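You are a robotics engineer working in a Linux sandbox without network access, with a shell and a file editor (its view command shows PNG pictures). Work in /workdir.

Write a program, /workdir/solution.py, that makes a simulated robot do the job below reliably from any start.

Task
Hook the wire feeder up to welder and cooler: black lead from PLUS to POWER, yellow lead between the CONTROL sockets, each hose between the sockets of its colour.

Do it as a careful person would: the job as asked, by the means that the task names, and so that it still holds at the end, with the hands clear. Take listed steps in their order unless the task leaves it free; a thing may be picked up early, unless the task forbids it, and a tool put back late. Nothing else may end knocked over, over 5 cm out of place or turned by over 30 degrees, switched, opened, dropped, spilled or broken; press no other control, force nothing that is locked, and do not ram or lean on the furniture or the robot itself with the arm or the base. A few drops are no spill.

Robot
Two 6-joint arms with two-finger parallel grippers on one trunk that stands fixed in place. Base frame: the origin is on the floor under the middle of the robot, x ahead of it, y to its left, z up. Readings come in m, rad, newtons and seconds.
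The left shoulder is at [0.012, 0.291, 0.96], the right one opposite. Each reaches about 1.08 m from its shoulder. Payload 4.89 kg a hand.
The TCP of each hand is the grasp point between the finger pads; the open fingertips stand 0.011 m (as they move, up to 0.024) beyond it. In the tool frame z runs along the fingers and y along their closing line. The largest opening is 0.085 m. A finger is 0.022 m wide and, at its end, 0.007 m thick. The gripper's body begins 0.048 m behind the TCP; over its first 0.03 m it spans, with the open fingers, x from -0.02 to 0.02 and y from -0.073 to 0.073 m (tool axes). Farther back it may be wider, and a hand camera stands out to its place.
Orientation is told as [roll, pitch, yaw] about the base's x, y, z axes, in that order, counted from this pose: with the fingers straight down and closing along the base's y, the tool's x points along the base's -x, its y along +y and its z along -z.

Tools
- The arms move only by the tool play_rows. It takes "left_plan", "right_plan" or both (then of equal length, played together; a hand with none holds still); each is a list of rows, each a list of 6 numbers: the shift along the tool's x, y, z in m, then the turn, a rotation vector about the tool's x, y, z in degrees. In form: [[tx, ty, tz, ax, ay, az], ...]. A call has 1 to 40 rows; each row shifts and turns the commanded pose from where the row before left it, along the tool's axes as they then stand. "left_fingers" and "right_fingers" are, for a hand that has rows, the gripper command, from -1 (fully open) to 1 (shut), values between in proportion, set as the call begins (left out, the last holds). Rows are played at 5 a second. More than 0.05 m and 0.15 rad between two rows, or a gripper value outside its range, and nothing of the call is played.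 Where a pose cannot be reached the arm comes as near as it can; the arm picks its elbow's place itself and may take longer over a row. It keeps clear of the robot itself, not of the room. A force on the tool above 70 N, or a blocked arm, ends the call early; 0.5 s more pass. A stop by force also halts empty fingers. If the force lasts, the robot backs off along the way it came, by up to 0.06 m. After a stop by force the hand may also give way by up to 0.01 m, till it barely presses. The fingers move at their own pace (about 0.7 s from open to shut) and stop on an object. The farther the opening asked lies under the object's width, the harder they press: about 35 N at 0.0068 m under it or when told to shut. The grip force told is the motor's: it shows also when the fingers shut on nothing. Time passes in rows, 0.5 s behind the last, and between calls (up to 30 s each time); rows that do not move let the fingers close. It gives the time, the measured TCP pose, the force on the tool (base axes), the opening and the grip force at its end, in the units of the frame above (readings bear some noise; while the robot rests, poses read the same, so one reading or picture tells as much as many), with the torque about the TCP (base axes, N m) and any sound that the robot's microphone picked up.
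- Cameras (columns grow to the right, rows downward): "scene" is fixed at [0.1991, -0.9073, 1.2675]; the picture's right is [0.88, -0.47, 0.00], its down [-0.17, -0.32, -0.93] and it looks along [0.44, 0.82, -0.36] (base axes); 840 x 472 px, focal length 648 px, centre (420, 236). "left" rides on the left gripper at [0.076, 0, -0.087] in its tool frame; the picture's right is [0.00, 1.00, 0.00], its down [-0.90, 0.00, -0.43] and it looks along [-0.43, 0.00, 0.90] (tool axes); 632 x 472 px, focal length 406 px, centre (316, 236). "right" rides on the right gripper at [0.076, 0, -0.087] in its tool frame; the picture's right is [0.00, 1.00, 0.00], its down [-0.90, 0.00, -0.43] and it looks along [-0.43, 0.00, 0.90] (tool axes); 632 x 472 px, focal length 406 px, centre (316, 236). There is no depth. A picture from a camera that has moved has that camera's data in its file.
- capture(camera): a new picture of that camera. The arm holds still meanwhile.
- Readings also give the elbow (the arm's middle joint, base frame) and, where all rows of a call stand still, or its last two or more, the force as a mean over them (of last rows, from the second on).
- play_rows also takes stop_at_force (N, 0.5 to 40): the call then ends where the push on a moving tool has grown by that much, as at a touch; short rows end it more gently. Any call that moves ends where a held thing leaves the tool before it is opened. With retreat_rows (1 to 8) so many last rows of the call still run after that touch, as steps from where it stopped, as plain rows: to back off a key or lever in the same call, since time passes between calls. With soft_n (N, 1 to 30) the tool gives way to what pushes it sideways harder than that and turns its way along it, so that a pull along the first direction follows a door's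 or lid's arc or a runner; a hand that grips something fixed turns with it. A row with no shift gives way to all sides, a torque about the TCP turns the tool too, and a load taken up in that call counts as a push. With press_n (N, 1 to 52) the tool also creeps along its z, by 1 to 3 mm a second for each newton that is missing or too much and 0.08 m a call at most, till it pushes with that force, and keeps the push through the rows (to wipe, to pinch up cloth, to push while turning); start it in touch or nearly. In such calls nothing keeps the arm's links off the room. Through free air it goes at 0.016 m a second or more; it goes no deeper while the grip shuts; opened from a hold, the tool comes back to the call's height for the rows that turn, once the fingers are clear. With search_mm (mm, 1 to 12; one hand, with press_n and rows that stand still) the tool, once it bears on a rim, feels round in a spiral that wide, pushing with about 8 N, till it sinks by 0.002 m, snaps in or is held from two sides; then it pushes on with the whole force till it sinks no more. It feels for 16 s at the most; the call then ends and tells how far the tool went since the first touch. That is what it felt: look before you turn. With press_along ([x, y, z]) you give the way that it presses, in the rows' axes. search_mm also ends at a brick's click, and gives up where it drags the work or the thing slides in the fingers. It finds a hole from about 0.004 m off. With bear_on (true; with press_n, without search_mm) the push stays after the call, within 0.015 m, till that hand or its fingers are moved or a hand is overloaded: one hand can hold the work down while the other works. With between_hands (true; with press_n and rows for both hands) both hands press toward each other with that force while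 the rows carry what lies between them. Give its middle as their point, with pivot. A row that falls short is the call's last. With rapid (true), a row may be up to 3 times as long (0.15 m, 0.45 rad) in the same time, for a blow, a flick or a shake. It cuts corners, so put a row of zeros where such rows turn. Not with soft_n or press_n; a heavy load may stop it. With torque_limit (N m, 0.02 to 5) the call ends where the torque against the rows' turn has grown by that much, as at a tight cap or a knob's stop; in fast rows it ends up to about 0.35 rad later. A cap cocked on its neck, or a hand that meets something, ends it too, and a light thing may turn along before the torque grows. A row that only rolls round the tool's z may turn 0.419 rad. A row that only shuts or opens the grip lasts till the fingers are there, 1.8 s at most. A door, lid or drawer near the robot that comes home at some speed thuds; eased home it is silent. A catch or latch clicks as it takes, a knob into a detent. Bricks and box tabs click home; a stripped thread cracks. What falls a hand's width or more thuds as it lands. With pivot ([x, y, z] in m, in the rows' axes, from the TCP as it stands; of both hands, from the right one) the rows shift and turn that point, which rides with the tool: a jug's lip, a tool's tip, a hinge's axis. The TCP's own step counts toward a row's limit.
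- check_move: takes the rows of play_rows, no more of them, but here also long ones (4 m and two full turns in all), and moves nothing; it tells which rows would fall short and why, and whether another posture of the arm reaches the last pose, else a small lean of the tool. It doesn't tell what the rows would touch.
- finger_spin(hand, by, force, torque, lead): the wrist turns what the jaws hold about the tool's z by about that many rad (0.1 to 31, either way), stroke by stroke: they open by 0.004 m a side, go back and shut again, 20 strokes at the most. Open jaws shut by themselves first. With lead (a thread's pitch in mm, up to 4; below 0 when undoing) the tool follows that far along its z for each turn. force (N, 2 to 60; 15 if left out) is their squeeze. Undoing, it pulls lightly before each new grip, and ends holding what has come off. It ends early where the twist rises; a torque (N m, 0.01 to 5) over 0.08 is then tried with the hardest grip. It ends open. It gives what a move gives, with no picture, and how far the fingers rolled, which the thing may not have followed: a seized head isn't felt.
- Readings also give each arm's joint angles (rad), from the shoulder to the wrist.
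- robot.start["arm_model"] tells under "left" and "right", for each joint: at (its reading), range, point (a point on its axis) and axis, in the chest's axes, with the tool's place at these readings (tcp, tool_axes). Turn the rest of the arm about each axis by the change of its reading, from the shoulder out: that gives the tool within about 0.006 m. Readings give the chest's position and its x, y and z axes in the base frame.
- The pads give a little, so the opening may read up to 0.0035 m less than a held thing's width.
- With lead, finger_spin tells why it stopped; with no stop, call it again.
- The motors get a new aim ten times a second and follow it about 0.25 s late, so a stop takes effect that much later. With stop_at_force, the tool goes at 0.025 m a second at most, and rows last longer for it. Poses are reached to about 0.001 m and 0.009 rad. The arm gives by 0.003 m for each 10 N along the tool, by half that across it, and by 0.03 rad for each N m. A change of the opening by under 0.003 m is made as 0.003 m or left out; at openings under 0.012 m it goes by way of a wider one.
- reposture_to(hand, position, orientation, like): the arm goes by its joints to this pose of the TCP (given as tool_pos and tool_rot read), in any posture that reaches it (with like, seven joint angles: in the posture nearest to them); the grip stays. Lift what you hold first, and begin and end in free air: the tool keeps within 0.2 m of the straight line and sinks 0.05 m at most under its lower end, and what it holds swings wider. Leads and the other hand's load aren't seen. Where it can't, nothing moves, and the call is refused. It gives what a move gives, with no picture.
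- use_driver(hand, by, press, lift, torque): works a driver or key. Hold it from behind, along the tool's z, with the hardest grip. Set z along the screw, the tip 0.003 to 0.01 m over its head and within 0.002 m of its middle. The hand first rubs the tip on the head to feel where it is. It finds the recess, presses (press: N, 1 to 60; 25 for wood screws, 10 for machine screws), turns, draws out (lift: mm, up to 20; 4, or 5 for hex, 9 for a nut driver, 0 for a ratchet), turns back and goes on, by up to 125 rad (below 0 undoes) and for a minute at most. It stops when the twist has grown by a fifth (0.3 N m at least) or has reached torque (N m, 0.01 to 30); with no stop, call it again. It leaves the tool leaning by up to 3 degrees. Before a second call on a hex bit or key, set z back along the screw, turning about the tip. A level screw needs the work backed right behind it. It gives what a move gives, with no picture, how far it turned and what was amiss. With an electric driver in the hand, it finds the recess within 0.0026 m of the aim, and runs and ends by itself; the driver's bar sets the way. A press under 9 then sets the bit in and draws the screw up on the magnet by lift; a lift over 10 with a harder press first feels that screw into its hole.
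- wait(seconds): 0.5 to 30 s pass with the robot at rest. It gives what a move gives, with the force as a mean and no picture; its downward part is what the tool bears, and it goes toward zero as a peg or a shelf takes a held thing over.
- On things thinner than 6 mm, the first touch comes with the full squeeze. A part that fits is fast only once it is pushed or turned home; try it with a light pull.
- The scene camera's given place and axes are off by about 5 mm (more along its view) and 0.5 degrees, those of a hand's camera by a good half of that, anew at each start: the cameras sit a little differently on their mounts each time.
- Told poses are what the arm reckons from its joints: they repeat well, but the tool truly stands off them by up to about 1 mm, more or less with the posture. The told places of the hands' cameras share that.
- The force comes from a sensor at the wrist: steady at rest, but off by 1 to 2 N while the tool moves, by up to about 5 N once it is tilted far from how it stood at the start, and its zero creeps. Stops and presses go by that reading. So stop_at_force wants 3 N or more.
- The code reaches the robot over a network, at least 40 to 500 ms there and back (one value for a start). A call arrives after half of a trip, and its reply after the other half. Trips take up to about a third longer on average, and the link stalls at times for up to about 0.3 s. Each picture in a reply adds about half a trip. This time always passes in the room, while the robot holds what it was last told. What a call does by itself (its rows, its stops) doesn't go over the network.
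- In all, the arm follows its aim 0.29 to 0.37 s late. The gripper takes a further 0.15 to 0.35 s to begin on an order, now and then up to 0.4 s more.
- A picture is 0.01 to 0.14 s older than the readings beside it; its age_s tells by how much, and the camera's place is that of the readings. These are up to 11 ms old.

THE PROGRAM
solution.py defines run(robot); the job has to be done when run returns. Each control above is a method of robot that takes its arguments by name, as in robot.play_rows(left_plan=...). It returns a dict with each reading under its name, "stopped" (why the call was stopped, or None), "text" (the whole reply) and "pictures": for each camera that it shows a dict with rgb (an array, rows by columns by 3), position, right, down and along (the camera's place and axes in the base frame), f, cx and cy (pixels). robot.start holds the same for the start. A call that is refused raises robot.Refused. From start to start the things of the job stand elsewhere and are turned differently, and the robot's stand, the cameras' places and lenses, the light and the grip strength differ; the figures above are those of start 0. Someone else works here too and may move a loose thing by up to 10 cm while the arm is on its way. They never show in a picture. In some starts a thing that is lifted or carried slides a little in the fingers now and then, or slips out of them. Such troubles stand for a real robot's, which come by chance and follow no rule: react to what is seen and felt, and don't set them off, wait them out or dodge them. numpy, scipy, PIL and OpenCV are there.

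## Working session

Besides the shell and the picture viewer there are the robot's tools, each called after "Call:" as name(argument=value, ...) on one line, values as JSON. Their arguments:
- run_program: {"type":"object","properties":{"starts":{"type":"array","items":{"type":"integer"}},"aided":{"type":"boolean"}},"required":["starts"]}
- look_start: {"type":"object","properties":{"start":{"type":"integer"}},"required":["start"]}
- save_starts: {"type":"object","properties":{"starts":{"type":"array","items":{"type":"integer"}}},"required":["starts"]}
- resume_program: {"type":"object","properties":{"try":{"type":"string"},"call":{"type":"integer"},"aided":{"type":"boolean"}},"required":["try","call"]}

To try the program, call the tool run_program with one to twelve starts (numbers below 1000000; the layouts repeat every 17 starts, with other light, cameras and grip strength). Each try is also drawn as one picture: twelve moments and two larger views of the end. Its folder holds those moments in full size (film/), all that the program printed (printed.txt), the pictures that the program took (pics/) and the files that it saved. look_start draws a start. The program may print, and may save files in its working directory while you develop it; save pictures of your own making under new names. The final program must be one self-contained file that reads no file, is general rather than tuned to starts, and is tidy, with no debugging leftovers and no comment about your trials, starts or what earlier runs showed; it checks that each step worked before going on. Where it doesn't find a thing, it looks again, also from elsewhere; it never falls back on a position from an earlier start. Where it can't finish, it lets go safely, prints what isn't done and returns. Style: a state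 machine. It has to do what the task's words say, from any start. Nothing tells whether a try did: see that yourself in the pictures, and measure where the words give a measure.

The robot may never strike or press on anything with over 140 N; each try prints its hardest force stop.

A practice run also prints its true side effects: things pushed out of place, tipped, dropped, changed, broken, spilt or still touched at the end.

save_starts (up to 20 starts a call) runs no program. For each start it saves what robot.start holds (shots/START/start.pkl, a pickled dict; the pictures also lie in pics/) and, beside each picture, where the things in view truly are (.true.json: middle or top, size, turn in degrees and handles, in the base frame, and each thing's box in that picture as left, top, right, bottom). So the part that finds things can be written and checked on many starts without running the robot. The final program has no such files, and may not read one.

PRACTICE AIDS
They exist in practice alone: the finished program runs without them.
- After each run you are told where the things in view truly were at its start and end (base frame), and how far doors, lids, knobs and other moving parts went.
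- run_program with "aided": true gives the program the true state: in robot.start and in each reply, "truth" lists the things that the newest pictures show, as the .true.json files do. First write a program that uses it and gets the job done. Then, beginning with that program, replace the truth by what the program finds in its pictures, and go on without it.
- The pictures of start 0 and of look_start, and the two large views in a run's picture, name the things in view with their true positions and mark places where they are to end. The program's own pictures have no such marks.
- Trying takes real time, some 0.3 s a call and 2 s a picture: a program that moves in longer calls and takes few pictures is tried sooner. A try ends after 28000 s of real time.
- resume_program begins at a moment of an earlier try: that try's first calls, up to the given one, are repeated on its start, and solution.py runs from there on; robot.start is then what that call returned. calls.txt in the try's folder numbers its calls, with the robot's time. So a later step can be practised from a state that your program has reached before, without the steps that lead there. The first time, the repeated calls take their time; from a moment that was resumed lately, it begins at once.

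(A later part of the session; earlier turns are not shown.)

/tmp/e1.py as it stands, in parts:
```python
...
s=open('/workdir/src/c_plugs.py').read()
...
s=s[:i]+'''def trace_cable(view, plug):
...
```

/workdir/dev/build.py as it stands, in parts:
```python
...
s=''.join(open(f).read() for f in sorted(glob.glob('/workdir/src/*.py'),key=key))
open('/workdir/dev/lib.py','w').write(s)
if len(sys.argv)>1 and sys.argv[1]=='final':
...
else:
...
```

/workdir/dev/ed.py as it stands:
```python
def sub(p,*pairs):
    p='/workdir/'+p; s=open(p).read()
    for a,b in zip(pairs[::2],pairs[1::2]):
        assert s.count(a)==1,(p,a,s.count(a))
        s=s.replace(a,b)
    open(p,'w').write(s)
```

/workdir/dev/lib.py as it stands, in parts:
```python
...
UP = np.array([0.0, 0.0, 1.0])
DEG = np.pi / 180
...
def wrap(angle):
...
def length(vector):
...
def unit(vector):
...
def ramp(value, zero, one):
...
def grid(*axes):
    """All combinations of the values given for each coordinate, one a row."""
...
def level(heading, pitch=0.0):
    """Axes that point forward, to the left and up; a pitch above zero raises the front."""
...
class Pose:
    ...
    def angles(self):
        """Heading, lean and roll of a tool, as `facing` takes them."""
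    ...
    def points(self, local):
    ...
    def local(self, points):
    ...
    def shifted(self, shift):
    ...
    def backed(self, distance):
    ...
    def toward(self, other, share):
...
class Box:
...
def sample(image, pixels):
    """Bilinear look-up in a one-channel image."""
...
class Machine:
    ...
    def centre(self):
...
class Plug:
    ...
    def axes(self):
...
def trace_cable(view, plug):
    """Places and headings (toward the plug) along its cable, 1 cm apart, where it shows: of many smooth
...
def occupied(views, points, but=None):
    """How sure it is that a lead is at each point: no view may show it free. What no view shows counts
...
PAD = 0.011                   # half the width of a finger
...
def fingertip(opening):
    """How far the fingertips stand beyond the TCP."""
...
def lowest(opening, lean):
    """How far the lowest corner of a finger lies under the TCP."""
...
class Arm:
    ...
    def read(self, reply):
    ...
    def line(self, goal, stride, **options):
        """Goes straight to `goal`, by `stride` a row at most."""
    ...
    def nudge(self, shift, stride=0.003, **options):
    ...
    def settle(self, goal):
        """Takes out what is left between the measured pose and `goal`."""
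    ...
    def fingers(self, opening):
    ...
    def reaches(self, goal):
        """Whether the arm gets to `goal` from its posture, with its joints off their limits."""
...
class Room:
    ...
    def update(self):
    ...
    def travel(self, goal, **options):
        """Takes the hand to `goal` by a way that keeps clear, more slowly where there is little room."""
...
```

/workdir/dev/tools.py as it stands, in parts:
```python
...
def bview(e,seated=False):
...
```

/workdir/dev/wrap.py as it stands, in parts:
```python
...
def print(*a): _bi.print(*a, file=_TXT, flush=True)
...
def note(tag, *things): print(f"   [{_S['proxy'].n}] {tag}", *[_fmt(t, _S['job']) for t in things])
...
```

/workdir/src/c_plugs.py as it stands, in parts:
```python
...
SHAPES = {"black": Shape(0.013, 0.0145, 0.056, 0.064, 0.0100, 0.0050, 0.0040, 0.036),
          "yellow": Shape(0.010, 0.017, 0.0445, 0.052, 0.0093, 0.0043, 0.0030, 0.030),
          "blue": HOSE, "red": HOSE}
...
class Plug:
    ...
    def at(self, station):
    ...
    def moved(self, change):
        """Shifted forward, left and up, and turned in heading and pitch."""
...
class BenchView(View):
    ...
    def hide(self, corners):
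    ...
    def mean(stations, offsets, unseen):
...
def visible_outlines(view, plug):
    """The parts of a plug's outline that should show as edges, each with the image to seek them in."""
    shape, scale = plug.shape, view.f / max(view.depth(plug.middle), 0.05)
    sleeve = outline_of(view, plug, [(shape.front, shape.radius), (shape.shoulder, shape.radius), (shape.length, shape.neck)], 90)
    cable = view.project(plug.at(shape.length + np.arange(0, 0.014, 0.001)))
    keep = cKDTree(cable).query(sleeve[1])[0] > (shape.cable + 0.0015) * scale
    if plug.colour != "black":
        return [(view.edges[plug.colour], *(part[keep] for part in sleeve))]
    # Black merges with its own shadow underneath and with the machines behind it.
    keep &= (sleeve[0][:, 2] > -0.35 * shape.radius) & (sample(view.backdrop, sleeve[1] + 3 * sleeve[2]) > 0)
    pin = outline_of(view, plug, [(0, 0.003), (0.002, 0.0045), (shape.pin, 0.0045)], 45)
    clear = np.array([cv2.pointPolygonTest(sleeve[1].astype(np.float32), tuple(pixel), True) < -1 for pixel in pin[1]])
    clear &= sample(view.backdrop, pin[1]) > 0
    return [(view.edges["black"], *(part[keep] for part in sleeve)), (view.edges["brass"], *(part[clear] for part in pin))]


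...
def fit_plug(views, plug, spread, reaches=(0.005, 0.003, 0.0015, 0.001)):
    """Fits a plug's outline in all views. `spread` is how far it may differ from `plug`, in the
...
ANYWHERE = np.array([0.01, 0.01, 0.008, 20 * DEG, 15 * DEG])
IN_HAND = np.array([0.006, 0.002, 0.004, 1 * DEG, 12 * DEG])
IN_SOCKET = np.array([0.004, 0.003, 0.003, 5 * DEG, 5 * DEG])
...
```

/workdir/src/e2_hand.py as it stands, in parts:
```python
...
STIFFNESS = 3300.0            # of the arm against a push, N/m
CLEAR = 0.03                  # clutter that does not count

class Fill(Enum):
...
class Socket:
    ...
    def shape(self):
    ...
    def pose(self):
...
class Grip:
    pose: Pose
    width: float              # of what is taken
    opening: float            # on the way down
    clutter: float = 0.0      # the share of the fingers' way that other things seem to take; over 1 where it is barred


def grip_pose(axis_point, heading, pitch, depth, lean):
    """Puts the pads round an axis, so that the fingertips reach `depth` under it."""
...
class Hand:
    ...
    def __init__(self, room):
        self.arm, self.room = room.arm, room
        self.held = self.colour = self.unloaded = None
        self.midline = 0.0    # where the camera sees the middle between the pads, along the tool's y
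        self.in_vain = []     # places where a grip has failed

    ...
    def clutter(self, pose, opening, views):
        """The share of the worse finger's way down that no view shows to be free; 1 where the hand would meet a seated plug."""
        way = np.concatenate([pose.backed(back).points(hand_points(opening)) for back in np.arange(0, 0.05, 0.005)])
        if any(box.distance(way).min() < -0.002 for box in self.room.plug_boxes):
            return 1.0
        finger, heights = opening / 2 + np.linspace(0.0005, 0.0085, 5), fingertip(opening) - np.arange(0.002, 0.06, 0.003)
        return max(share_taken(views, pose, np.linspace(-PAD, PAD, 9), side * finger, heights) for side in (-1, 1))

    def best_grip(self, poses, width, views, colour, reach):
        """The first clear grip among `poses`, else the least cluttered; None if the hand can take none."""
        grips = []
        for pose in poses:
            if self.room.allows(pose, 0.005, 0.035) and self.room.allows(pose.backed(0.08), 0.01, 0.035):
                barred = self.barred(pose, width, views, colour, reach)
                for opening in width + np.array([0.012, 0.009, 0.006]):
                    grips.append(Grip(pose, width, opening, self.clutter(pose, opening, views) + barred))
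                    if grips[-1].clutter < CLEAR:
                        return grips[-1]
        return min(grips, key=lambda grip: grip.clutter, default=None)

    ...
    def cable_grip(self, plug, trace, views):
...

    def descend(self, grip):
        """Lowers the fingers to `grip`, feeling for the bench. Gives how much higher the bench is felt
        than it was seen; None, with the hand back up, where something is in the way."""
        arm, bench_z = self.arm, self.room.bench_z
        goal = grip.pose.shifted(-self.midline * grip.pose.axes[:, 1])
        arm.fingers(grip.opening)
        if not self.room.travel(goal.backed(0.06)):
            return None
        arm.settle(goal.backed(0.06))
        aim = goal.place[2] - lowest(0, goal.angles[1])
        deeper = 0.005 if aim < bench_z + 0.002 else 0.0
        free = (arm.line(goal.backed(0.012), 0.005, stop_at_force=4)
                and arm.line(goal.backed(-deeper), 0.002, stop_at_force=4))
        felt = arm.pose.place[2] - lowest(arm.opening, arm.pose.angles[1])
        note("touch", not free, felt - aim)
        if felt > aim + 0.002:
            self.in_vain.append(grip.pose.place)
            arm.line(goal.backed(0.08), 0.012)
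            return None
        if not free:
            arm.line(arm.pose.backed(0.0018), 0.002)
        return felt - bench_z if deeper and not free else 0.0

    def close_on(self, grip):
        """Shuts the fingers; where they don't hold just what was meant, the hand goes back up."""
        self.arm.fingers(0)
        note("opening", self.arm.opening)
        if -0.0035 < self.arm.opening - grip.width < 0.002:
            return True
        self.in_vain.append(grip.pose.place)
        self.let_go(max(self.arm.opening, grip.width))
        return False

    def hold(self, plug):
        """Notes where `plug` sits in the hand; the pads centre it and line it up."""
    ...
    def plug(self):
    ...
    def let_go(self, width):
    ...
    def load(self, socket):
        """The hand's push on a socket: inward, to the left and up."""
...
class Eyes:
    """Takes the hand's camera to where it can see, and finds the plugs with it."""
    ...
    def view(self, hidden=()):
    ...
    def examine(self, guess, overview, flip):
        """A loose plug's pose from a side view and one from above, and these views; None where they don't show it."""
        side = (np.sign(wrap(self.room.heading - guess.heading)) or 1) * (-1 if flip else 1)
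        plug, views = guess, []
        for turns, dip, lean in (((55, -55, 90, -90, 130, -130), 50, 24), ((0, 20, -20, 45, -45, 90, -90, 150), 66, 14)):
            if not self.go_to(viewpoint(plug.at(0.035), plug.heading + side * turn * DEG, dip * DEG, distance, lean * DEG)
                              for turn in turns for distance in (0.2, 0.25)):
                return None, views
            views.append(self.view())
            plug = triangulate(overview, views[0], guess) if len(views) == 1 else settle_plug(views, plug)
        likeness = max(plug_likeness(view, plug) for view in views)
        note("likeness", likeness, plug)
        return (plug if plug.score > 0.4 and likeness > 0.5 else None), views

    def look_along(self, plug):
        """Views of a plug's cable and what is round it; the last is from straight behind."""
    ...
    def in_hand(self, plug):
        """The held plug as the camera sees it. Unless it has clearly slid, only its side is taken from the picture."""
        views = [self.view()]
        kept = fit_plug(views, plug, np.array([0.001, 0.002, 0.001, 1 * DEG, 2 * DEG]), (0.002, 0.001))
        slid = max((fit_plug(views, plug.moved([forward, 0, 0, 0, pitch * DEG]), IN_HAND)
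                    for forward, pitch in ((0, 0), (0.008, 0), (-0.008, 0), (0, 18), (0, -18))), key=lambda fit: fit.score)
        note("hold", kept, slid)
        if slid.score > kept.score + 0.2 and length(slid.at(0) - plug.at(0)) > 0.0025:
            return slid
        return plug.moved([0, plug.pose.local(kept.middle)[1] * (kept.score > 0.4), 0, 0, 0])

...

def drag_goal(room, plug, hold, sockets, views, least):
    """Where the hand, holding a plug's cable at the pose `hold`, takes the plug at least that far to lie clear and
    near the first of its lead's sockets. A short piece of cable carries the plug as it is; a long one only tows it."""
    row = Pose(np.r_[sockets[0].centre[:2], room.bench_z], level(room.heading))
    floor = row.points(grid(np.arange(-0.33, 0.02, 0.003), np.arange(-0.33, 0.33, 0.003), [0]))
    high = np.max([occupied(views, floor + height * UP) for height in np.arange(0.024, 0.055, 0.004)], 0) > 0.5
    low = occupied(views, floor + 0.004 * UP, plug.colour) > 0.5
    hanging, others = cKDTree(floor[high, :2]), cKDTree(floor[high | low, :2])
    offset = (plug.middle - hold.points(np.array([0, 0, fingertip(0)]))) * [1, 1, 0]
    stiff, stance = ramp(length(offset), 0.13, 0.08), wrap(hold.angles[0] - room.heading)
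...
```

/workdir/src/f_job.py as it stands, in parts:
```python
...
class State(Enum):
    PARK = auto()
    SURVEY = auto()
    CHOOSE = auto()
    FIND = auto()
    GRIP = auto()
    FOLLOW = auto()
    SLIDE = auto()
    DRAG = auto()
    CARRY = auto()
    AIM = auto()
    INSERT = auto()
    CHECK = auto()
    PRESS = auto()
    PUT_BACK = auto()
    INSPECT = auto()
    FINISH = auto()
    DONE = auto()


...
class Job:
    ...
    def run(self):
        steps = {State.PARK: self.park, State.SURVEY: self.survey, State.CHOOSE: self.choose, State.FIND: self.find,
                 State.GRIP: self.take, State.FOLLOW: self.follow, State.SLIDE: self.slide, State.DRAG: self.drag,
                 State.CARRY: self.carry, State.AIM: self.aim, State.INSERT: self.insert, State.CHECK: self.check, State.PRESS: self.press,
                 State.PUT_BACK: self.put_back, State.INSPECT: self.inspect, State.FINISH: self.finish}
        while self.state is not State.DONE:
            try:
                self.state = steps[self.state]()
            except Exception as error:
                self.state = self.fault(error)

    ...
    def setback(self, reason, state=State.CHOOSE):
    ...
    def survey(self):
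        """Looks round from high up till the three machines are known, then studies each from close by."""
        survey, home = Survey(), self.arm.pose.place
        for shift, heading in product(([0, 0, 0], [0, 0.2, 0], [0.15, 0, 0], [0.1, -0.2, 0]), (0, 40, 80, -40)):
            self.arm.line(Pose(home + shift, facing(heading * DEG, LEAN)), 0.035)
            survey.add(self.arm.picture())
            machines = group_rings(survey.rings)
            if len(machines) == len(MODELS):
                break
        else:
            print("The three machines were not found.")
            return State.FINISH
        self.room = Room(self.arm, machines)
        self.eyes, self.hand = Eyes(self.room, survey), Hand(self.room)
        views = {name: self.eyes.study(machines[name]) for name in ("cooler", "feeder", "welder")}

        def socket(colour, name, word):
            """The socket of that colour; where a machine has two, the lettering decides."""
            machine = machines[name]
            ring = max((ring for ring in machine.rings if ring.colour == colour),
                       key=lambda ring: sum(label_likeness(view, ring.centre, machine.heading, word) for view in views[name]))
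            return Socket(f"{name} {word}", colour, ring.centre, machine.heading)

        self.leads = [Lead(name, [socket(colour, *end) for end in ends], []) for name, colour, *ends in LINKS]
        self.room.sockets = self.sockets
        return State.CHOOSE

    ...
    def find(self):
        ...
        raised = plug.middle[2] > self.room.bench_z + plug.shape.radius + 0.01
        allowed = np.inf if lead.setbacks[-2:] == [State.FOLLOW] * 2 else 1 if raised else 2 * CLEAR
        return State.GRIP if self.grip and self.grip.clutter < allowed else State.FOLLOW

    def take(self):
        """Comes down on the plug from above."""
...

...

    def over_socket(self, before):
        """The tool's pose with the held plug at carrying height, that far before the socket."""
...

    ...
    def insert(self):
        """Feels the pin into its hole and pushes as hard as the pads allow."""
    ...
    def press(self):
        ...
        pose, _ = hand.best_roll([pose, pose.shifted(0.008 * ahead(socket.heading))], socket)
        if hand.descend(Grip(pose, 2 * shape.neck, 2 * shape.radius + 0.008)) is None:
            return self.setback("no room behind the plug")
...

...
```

View /workdir/view/a.png

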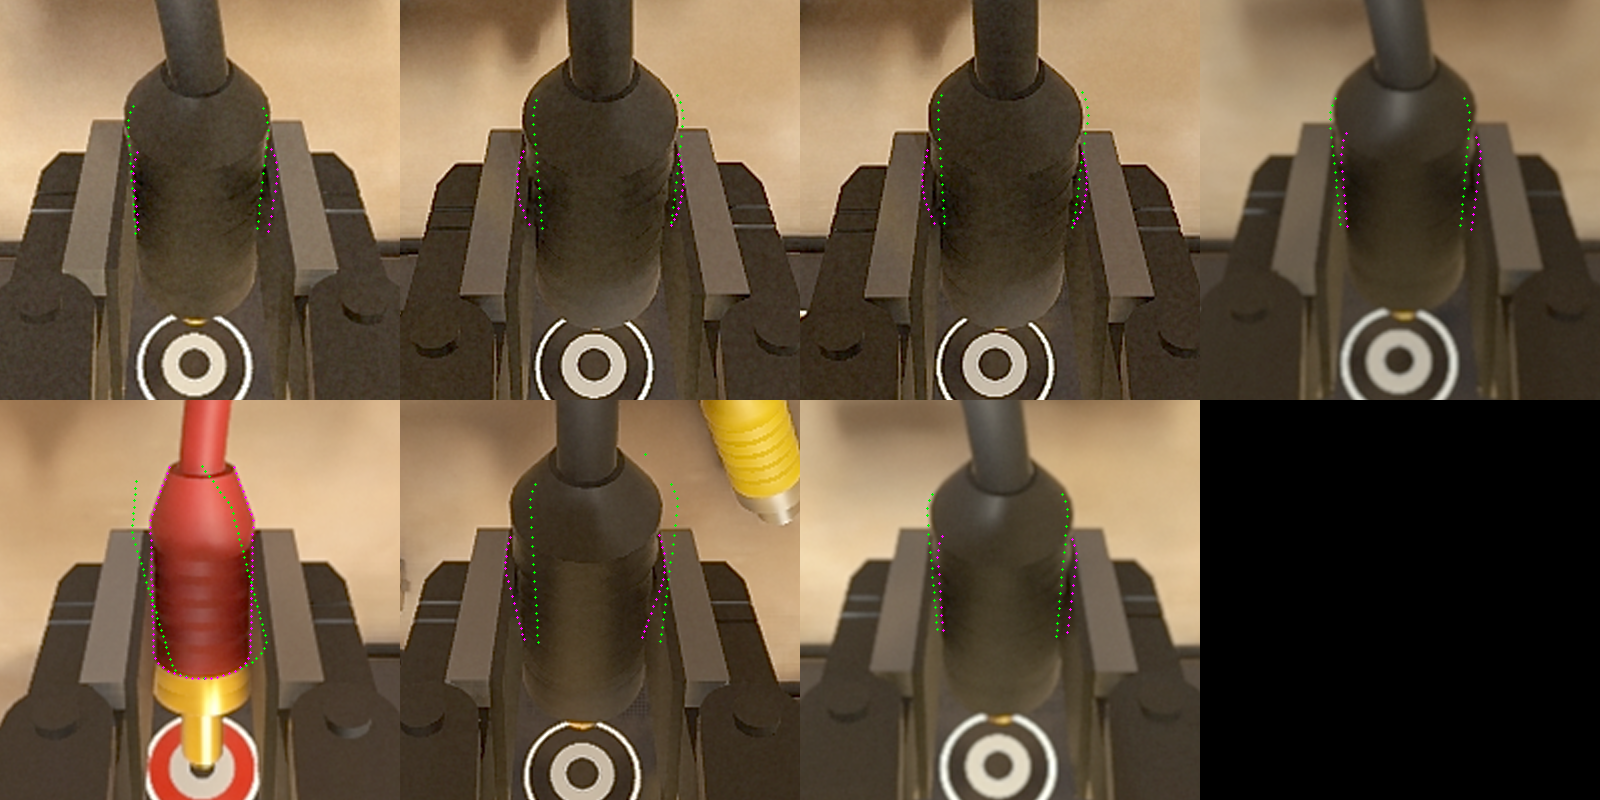

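```bash
cd /workdir; grep -c "did not close" runs/0{09,10,11}*/log.txt | grep -v ":0"; cat > /tmp/e7.py <<'E'
import sys; sys.path.insert(0,'/workdir/dev')
from ed import sub
sub('src/c_plugs.py','''    keep &= (sleeve[0][:, 2] > -0.35 * shape.radius) & (sample(view.backdrop, sleeve[1] + 3 * sleeve[2]) > 0)
''','''    keep &= (sleeve[0][:, 2] > -0.35 * shape.radius) | (plug.middle[2] > view.bench_z + 0.06)
    keep &= sample(view.backdrop, sleeve[1] + 3 * sleeve[2]) > 0
''','# Black merges with its own shadow underneath and with the machines behind it.','# Black merges with its own shadow underneath and with the machines and fingers behind it.')
sub('src/e2_hand.py','''        views = [self.view()]
        kept = fit_plug(views, plug, np.array([0.001, 0.002, 0.001, 1 * DEG, 2 * DEG]), (0.002, 0.001))
''','''        views = [self.view([Box(self.arm.pose, (-PAD, -0.03, -0.03), (PAD, 0.03, fingertip(self.arm.opening)))])]
        kept = fit_plug(views, plug, UNMOVED, (0.004, 0.002, 0.001))
''','(plug if plug.score > 0.4 and likeness > 0.5 else None)','(plug if plug.score > 0.4 and max(likeness + 0.3, plug.score) > 0.8 else None)')
sub('src/c_plugs.py','IN_HAND = ','UNMOVED = np.array([0.001, 0.003, 0.001, 1 * DEG, 2 * DEG])\nIN_HAND = ')
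E
python3 /tmp/e7.py; cat > dev/t_hand2.py <<'E'
exec(open('dev/tools.py').read())
from multiprocessing import Pool
C=pickle.load(open('/tmp/hand.pkl','rb'))
class A: pass
def see(e,p):
    v=bview(e); v.hide(Box(Pose(*e['pose']),(-PAD,-0.03,-0.03),(PAD,0.03,fingertip(e['opening']))).corners)
    ey=Eyes.__new__(Eyes); ey.arm=A(); ey.arm.pose=Pose(*e['pose']); ey.arm.opening=e['opening']; ey.view=lambda h=():v
    got={}; globals()['note']=lambda t,*a:got.update(a=a)
    return ey.in_hand(p),got['a'],v
def job(c):
    r,e,p,t=c; p,t=Plug(e['colour'],*p),Plug(e['colour'],*t); out,(k,s),v=see(e,p)
    tip=lambda q:t.pose.local(q.at(0))-t.pose.local(t.at(0))
    res=[(e['colour'],r,k.score,s.score,tip(p),tip(out),out is s)]
    for ch in ([0.004,0,0,0,0],[-0.004,0,0,0,0],[0,0,0.003,0,0],[0,0,0,0,10*DEG],[0,0,0,0,-10*DEG]):
        q=p.moved(ch); o,(k,s),_=see(e,q); res.append((k.score,s.score,tip(q),tip(o),o is s))
    return res
R=Pool(8).map(job,C[::int(sys.argv[1]) if sys.argv[1:] else 1])
for c in SHAPES:
    X=[r for r in R if r[0][0]==c]; q=lambda a:np.round(np.percentile(a,[0,10,50,90,100]),2).tolist()
    print(c,len(X),'kept',q([r[0][2] for r in X]),'slid',q([r[0][3] for r in X]),'taken',[(r[0][1][9:],np.round(r[0][4]*1e3,1).tolist(),np.round(r[0][5]*1e3,1).tolist()) for r in X if r[0][6]])
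    for j,n in enumerate(('x+4','x-4','z+3','p+10','p-10'),1):
        print('   ',n,'kept',q([r[j][0] for r in X]),'taken',round(np.mean([r[j][4] for r in X]),2),'|z err|',q([abs(r[j][3][2])*1e3 for r in X]),'|x|',q([abs(r[j][3][0])*1e3 for r in X])[2:])
E
nproc; OMP_NUM_THREADS=1 timeout 550 python3 dev/t_hand2.py
```

```text
2
black 55 kept [0.0, 0.94, 1.0, 1.0, 1.0] slid [0.0, 1.0, 1.0, 1.0, 1.0] taken [('8', [-5.1, -3.8, -10.1], [-12.2, -3.7, -7.1])]
    x+4 kept [0.0, 0.05, 0.11, 0.41, 0.75] taken 0.96 |z err| [0.05, 0.71, 1.36, 2.35, 13.45] |x| [1.6, 3.17, 3.96]
    x-4 kept [0.0, 0.94, 1.0, 1.0, 1.0] taken 0.04 |z err| [0.0, 0.15, 0.75, 1.38, 10.07] |x| [3.69, 5.26, 11.2]
    z+3 kept [0.0, 0.13, 1.0, 1.0, 1.0] taken 0.2 |z err| [0.14, 1.44, 3.39, 4.45, 9.04] |x| [0.76, 3.6, 6.31]
    p+10 kept [0.0, 0.53, 0.61, 0.74, 0.89] taken 0.95 |z err| [0.18, 0.42, 1.45, 3.05, 6.95] |x| [1.69, 3.47, 9.46]
    p-10 kept [0.0, 0.97, 1.0, 1.0, 1.0] taken 0.04 |z err| [3.43, 4.89, 5.73, 6.7, 17.2] |x| [0.79, 2.3, 10.71]
yellow 62 kept [0.28, 0.34, 0.52, 0.78, 0.89] slid [0.3, 0.41, 0.56, 0.79, 0.95] taken []
    x+4 kept [0.04, 0.14, 0.51, 0.79, 0.91] taken 0.15 |z err| [0.04, 0.22, 0.81, 1.8, 10.19] |x| [3.31, 4.84, 5.14]
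    x-4 kept [0.14, 0.24, 0.41, 0.57, 0.68] taken 0.31 |z err| [0.03, 0.23, 0.83, 1.72, 9.95] |x| [3.4, 5.07, 6.03]
    z+3 kept [0.06, 0.15, 0.4, 0.7, 0.88] taken 0.32 |z err| [0.06, 0.65, 3.21, 4.55, 6.76] |x| [0.85, 1.75, 11.73]
    p+10 kept [0.1, 0.2, 0.38, 0.58, 0.73] taken 0.55 |z err| [0.06, 0.22, 1.91, 6.76, 7.59] |x| [0.94, 3.25, 5.33]
    p-10 kept [0.11, 0.2, 0.44, 0.66, 0.75] taken 0.19 |z err| [0.48, 1.17, 4.11, 5.08, 8.43] |x| [0.75, 1.92, 2.61]
blue 51 kept [0.18, 0.77, 0.88, 0.99, 1.0] slid [0.79, 0.83, 0.95, 1.0, 1.0] taken [('12', [7.0, 2.3, 3.8], [1.0, 2.1, 0.8])]
    x+4 kept [0.06, 0.77, 0.91, 1.0, 1.0] taken 0.04 |z err| [0.0, 0.21, 0.92, 1.98, 2.5] |x| [3.87, 5.02, 5.54]
    x-4 kept [0.24, 0.71, 0.79, 0.91, 0.99] taken 0.14 |z err| [0.0, 0.21, 0.82, 1.98, 2.5] |x| [3.7, 5.0, 5.68]
    z+3 kept [0.17, 0.74, 0.84, 0.95, 1.0] taken 0.04 |z err| [0.57, 2.38, 3.75, 4.98, 5.5] |x| [0.64, 1.45, 1.75]
    p+10 kept [0.18, 0.58, 0.69, 0.78, 0.94] taken 0.92 |z err| [0.01, 0.11, 0.65, 1.88, 7.74] |x| [2.16, 3.31, 5.7]
    p-10 kept [0.17, 0.5, 0.59, 0.66, 0.8] taken 0.9 |z err| [0.03, 0.14, 0.62, 2.06, 6.55] |x| [1.29, 2.52, 3.69]
red 54 kept [0.37, 0.83, 0.91, 0.99, 1.0] slid [0.82, 0.86, 0.95, 1.0, 1.0] taken [('6', [-3.3, -9.0, -11.8], [-0.9, -8.0, -0.3])]
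    x+4 kept [0.56, 0.81, 0.94, 1.0, 1.0] taken 0.07 |z err| [0.01, 0.1, 0.72, 1.53, 2.65] |x| [3.63, 4.91, 6.06]
    x-4 kept [0.51, 0.72, 0.83, 0.9, 0.99] taken 0.11 |z err| [0.01, 0.15, 0.71, 1.63, 2.5] |x| [4.05, 5.16, 5.6]
    z+3 kept [0.38, 0.78, 0.87, 0.96, 1.0] taken 0.02 |z err| [0.14, 2.39, 3.55, 4.53, 5.43] |x| [0.59, 1.34, 2.06]
    p+10 kept [0.58, 0.63, 0.71, 0.79, 0.92] taken 0.8 |z err| [0.02, 0.24, 0.81, 5.88, 7.21] |x| [1.39, 2.57, 4.59]
    p-10 kept [0.45, 0.54, 0.62, 0.69, 0.83] taken 0.96 |z err| [0.01, 0.15, 0.53, 1.69, 4.85] |x| [1.3, 2.17, 3.52]
```

```bash
cd /workdir; cat > /tmp/e8.py <<'E'
import sys; sys.path.insert(0,'/workdir/dev')
from ed import sub
def between(p,a,b,new):
    p='/workdir/'+p; s=open(p).read(); i=s.index(a); j=s.index(b,i) if b else len(s)
    open(p,'w').write(s[:i]+new+s[j:])

between('src/e2_hand.py','    def descend(self, grip):','    def close_on','''    def centred(self, pose):
        return pose.shifted(-self.midline * pose.axes[:, 1])

    def descend(self, grip):
        """Lowers the fingers to `grip`, feeling for the bench. False, with the hand back up, where they can't."""
        arm, bench_z, goal = self.arm, self.room.bench_z, self.centred(grip.pose)
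        arm.fingers(grip.opening)
        if not self.room.travel(goal.backed(0.06)):
            return False
        arm.settle(goal.backed(0.06))
        aim = goal.place[2] - lowest(0, goal.angles[1])
        deeper = 0.005 if aim < bench_z + 0.002 else 0.0
        free = (arm.line(goal.backed(0.012), 0.005, stop_at_force=4)
                and arm.line(goal.backed(-deeper), 0.002, stop_at_force=4))
        felt = arm.pose.place[2] - lowest(arm.opening, arm.pose.angles[1])
        note("touch", not free, felt - aim)
        if felt > aim + 0.002:
            self.in_vain.append(grip.pose.place)
            arm.line(goal.backed(0.08), 0.012)
            return False
        if not free:
            arm.line(arm.pose.backed(0.0018), 0.002)
        self.higher = felt - bench_z if deeper and not free else 0.0
        return True

    def slide(self, way, grip):
        """Runs the open fingers along the bench, by these poses, to `grip`. False, with the hand back up,
        where they are blocked."""
        self.arm.fingers(grip.width + 0.008)
        for pose in way + [grip.pose]:
            if not self.arm.line(self.centred(pose).shifted((self.higher + 0.0008) * UP), 0.004, stop_at_force=6):
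                self.in_vain.append(grip.pose.place)
                self.let_go(grip.width)
                return False
        return True

''')
sub('src/e2_hand.py','''        self.in_vain = [] ''','''        self.higher = 0.0     # how much higher the bench was last felt than it is seen
        self.in_vain = [] ''')
between('src/e2_hand.py','\ndef drag_goal(',None,'''
def lead_maps(views, floor, colour):
    """Two look-up trees of these places on the bench: those under a hanging lead, and with them those
    where a lead of another colour lies."""
    high = np.max([occupied(views, floor + height * UP) for height in np.arange(0.024, 0.055, 0.004)], 0) > 0.5
    low = occupied(views, floor + 0.004 * UP, colour) > 0.5
    return cKDTree(floor[high, :2]), cKDTree(floor[high | low, :2])


def drag_goal(room, plug, hold, sockets, views, least):
    """Where the hand, with a plug's cable at the pose `hold`, goes to move the plug by at least that much to
    a clear place near the first of its sockets. A short piece of cable carries the plug; a long one only tows it."""
    socket, other = sockets
    row = Pose(np.r_[socket.centre[:2], room.bench_z], level(room.heading))
    floor = row.points(grid(np.arange(-0.33, 0.02, 0.003), np.arange(-0.33, 0.33, 0.003), [0]))
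    hanging, leads = lead_maps(views, floor, plug.colour)
    offset = (plug.middle - hold.points(np.array([0, 0, fingertip(0)]))) * [1, 1, 0]
    tips, span = plug.middle - offset, length(offset)
    stiff, stance = ramp(span, 0.13, 0.08), wrap(hold.angles[0] - room.heading)
    turn = level(stiff * (np.clip(stance + wrap(room.heading - plug.heading), -100 * DEG, 100 * DEG) - stance))

    def cost(shift):
        held = tips + shift
        towed = unit(offset - shift + 1e-9) * min(span, length(offset - shift))
        middle = held + stiff * turn @ offset + (1 - stiff) * towed
        body = middle + np.arange(-0.04, 0.021, 0.01)[:, None] * unit(middle - held + 1e-9)
        way = np.linspace(tips, held, 12)[:, :2]
        crowded = ramp(leads.query(body[:, :2])[0], 0.04, 0.016).mean()
        crossed = 0.3 * ramp(hanging.query(way)[0].min(), 0.02, 0.008)
        crossed += 0.1 * ramp(leads.query(way)[0].min(), 0.008, 0.003)
        far = 0.5 * length(shift) + 0.3 * length(middle - row.place)
        unmoved = ramp(length(middle - plug.middle), least, least - 0.02)
        off_limits = ramp(row.local(middle)[0], -0.09, -0.06) + ramp(row.local(held)[0], -0.28, -0.33)
        taut = ramp(length(held - other.centre) + span, 0.34, 0.42) * (other.fill is not Fill.EMPTY)
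        return crowded + crossed + far + unmoved + off_limits + taut

    shifts = grid(np.arange(-0.16, 0.07, 0.01), np.arange(-0.16, 0.165, 0.01), [0]) @ row.axes.T
    for shift in sorted(shifts, key=cost):
        goal = Pose(tips + shift + turn @ (hold.place - tips), turn @ hold.axes)
        gaps, _ = room.gaps([hold.toward(goal, share) for share in np.linspace(0, 1, 12)])
        if gaps.min() > 0.004 and room.arm.reaches(goal):
            note("drag", float(stiff), row.local(plug.middle)[:2] * 1000, shift @ row.axes * 1000, float(cost(shift)))
            return goal
    return hold


''')
between('src/f_job.py','    def take(self):','    def over_socket','''    def descend(self):
        """Comes down on the plug from above."""
        return State.GRIP if self.hand.descend(self.grip) else self.setback("a finger landed on something")

    def follow(self):
        """Follows the cable of a plug that is hemmed in, and puts the fingers round it where there is room."""
        plug = self.plug
        self.views += self.eyes.look_along(plug)
        self.trace = trace_cable(self.views[-1], plug)
        self.cable = self.hand.cable_grip(plug, self.trace, self.views)
        note("cable", self.cable, self.cable and float(length(self.cable.pose.place - self.plug.middle)))
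        if not (self.cable and self.hand.descend(self.cable)):
            return self.setback("no place to take the cable")
        pose = self.cable.pose
        close_behind = length(pose.place - plug.middle) < 0.11 and abs(wrap(pose.angles[0] - plug.heading)) < 57 * DEG
        return State.SLIDE if close_behind and self.grip and self.grip.clutter < BARRED else State.DRAG

    def slide(self):
        """Runs the open fingers up the cable to the plug: they shove the other leads aside."""
        plug, lean = self.plug, self.grip.pose.angles[1]
        left = length((self.cable.pose.place - plug.middle)[:2]) - 0.012
        way = [grip_pose(place, heading, 0, plug.shape.cable - 0.001, lean)
               for place, heading in self.trace[::-1] if length(place - plug.middle) < left]
        return State.GRIP if self.hand.slide(way[::2], self.grip) else self.setback("the way up the cable was blocked")

    def drag(self):
        """Takes the lead by its cable and draws the plug to where the fingers can get round it."""
        arm = self.arm
        if not self.hand.close_on(self.cable):
            return self.setback("the fingers did not close on the cable alone")
        start, lift = arm.pose, 0.02 * UP
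        sockets = sorted(self.lead.sockets, key=lambda socket: socket is not self.socket)
        least = 0.035 + 0.015 * self.lead.setbacks.count(State.DRAG)
        goal = drag_goal(self.room, self.plug, start, sockets, self.views, least)
        if arm.nudge(lift, 0.004, stop_at_force=8):
            arm.line(goal.shifted(lift), 0.005, stop_at_force=8)
        arm.nudge((start.place[2] - arm.pose.place[2]) * UP, 0.004, stop_at_force=5)
        self.hand.let_go(self.cable.width)
        return self.setback("the plug had to be drawn out")

    def take(self):
        if not self.hand.close_on(self.grip):
            return self.setback("the fingers did not close on the plug alone")
        self.hand.hold(self.plug.moved([0, 0, self.hand.higher, 0, 0]))
        return State.CARRY

''')
between('src/f_job.py','        steps = {','        while self.state','''        steps = {State.PARK: self.park, State.SURVEY: self.survey, State.CHOOSE: self.choose, State.FIND: self.find,
                 State.DESCEND: self.descend, State.FOLLOW: self.follow, State.SLIDE: self.slide, State.DRAG: self.drag,
                 State.GRIP: self.take, State.CARRY: self.carry, State.AIM: self.aim, State.INSERT: self.insert,
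                 State.CHECK: self.check, State.PRESS: self.press, State.PUT_BACK: self.put_back,
                 State.INSPECT: self.inspect, State.FINISH: self.finish}
''')
sub('src/f_job.py','''    GRIP = auto()
    FOLLOW = auto()
    SLIDE = auto()
    DRAG = auto()
''','''    DESCEND = auto()
    FOLLOW = auto()
    SLIDE = auto()
    DRAG = auto()
    GRIP = auto()
''','''else 1 if raised else 2 * CLEAR
        return State.GRIP if''','''else BARRED if raised else 2 * CLEAR
        return State.DESCEND if''',
'if hand.descend(Grip(pose, 2 * shape.neck, 2 * shape.radius + 0.008)) is None:','if not hand.descend(Grip(pose, 2 * shape.neck, 2 * shape.radius + 0.008)):',
'print("The three machines were not found.")','print("Not done: no lead is plugged in, as the three machines were not found.")')
sub('src/e2_hand.py','CLEAR = 0.03                  # clutter that does not count','CLEAR, BARRED = 0.03, 1.0     # the clutter of a grip that does not count, and that rules it out',
"# the share of the fingers' way that other things seem to take; over 1 where it is barred","# the share of the fingers' way that other things seem to take",
'''way down that no view shows to be free; 1 where the hand would meet a seated plug."""''','''way down that no view shows to be free. Seated plugs bar the way."""''',
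'            return 1.0\n','            return BARRED\n','+ barred))','+ BARRED * barred))')
E
python3 /tmp/e8.py; python3 dev/build.py final; awk 'length>120{print FILENAME":"FNR": "$0}' src/*.py | grep -v "note(" | sed 's/src\///; s/:  */: /' | cut -c1-175
```

```text
1571 lines
b_rings.py:95: if 0.95 < area < 1.03 and cv2.arcLength(outline, True) < 1.13 * np.pi * np.hypot(short, long) / 2 ** 0.5:
c_plugs.py:80: ramp(blue / (green + 1), 0.33, 0.22) * ramp(greenish, -0.01, 0.03) * ramp(top, 50, 70)),
c_plugs.py:87: "black": -22 * np.sqrt(np.maximum(red - 0.5 * blue, 1)), "brass": 250 * (red - 2 * blue) / (red + 30)}
c_plugs.py:116: things = np.maximum(sample(self.things, pixels), sample(self.dull, pixels) * (points[..., 2] > self.bench_z + 0.022))
c_plugs.py:191: sleeve = outline_of(view, plug, [(shape.front, shape.radius), (shape.shoulder, shape.radius), (shape.length, shape.neck)], 90)
c_plugs.py:202: return [(view.edges["black"], *(part[keep] for part in sleeve)), (view.edges["brass"], *(part[clear] for part in pin))]
c_plugs.py:241: share = min(((abs(miss) < 1.2) & (trace[3] > 0)).sum() / max(len(miss), 15) for miss, trace in zip(misses(p), traces))
c_plugs.py:278: return fit_plug(views, replace(plug, middle=np.r_[plug.middle[:2], resting], pitch=0.0), ON_BENCH, (0.002, 0.001))
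c_plugs.py:285: ridge = ramp(cv2.distanceTransform((view.leads[plug.colour] > 0.4).astype(np.uint8), cv2.DIST_L2, 3), 0, 3) * view.open
c_plugs.py:296: keep = keep[np.sort(np.unique(np.round(np.c_[place / 0.001, heading / 0.1])[keep], axis=0, return_index=True)[1])[:300]]
d_arm.py:50: self.pose = Pose(reading("tool_pos"), Rotation.from_euler("xyz", reading("tool_rot")).as_matrix() @ FINGERS_DOWN)
e2_hand.py:71: or share_taken(views, pose, np.linspace(-reach, reach, 15), [-0.3 * width, 0.3 * width], over, colour) > 0.1)
e2_hand.py:78: finger, heights = opening / 2 + np.linspace(0.0005, 0.0085, 5), fingertip(opening) - np.arange(0.002, 0.06, 0.003)
e2_hand.py:102: poses = (grip_pose(place, heading + turn, 0, radius - 0.001, lean) for place, heading in trace for turn in (0, np.pi)
e2_hand.py:243: if self.go_to(viewpoint(row.points(np.array([-back, -right, 0])), heading + turn, 66 * DEG, distance, 10 * DEG)
e2_hand.py:258: for turns, dip, lean in (((55, -55, 90, -90, 130, -130), 50, 24), ((0, 20, -20, 45, -45, 90, -90, 150), 66, 14)):
e2_hand.py:259: if not self.go_to(viewpoint(plug.at(0.035), plug.heading + side * turn * DEG, dip * DEG, distance, lean * DEG)
e2_hand.py:279: for forward, pitch in ((0, 0), (0.008, 0), (-0.008, 0), (0, 18), (0, -18))), key=lambda fit: fit.score)
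e2_hand.py:288: starts = [socket.plug_at(socket.shape.pin - out).moved([0, 0, -0.4 * out, 0, 15 * out]) for out in (0, 0.004, 0.008)]
e_room.py:21: for end, radius in ((socket.shape.length, socket.shape.radius), (socket.shape.length + 0.025, socket.shape.cable))]
f_job.py:118: key=lambda ring: sum(label_likeness(view, ring.centre, machine.heading, word) for view in views[name]))
f_job.py:138: crosses = [(sockets[0].centre - found[1][0].middle) @ way < 0, (sockets[1].centre - found[0][0].middle) @ way > 0]
f_job.py:237: if self.room.travel(above, stop_at_force=SNAG) and arm.line(before, 0.005, stop_at_force=SNAG) and self.still_held():
f_job.py:254: arm.play([], rest=3, press_n=10, search_mm=6, press_along=(arm.pose.axes.T @ ahead(socket.heading)).tolist())
f_job.py:315: arm.line(arm.pose.backed((self.grip.pose.place[2] - arm.pose.place[2]) / np.cos(LEAN)), 0.005, stop_at_force=5)
```

```bash
cd /workdir && wc -l src/*.py solution.py && awk 'length>120 {print FILENAME":"FNR": "length}' src/*.py
```

```text
   171 src/a_head.py
   114 src/b2_machines.py
   122 src/b_rings.py
   309 src/c_plugs.py
   111 src/d_arm.py
   346 src/e2_hand.py
    60 src/e_room.py
   349 src/f_job.py
  1571 solution.py
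  3153 total
src/b_rings.py:95: 125
src/c_plugs.py:80: 121
src/c_plugs.py:87: 124
src/c_plugs.py:116: 125
src/c_plugs.py:191: 130
src/c_plugs.py:202: 123
src/c_plugs.py:241: 122
src/c_plugs.py:278: 122
src/c_plugs.py:285: 123
src/c_plugs.py:296: 128
src/d_arm.py:50: 121
src/e2_hand.py:71: 125
src/e2_hand.py:78: 122
src/e2_hand.py:102: 125
src/e2_hand.py:243: 123
src/e2_hand.py:258: 121
src/e2_hand.py:259: 122
src/e2_hand.py:279: 123
src/e2_hand.py:288: 125
src/e_room.py:21: 131
src/f_job.py:118: 126
src/f_job.py:138: 122
src/f_job.py:234: 121
src/f_job.py:237: 125
src/f_job.py:254: 121
src/f_job.py:315: 123
```

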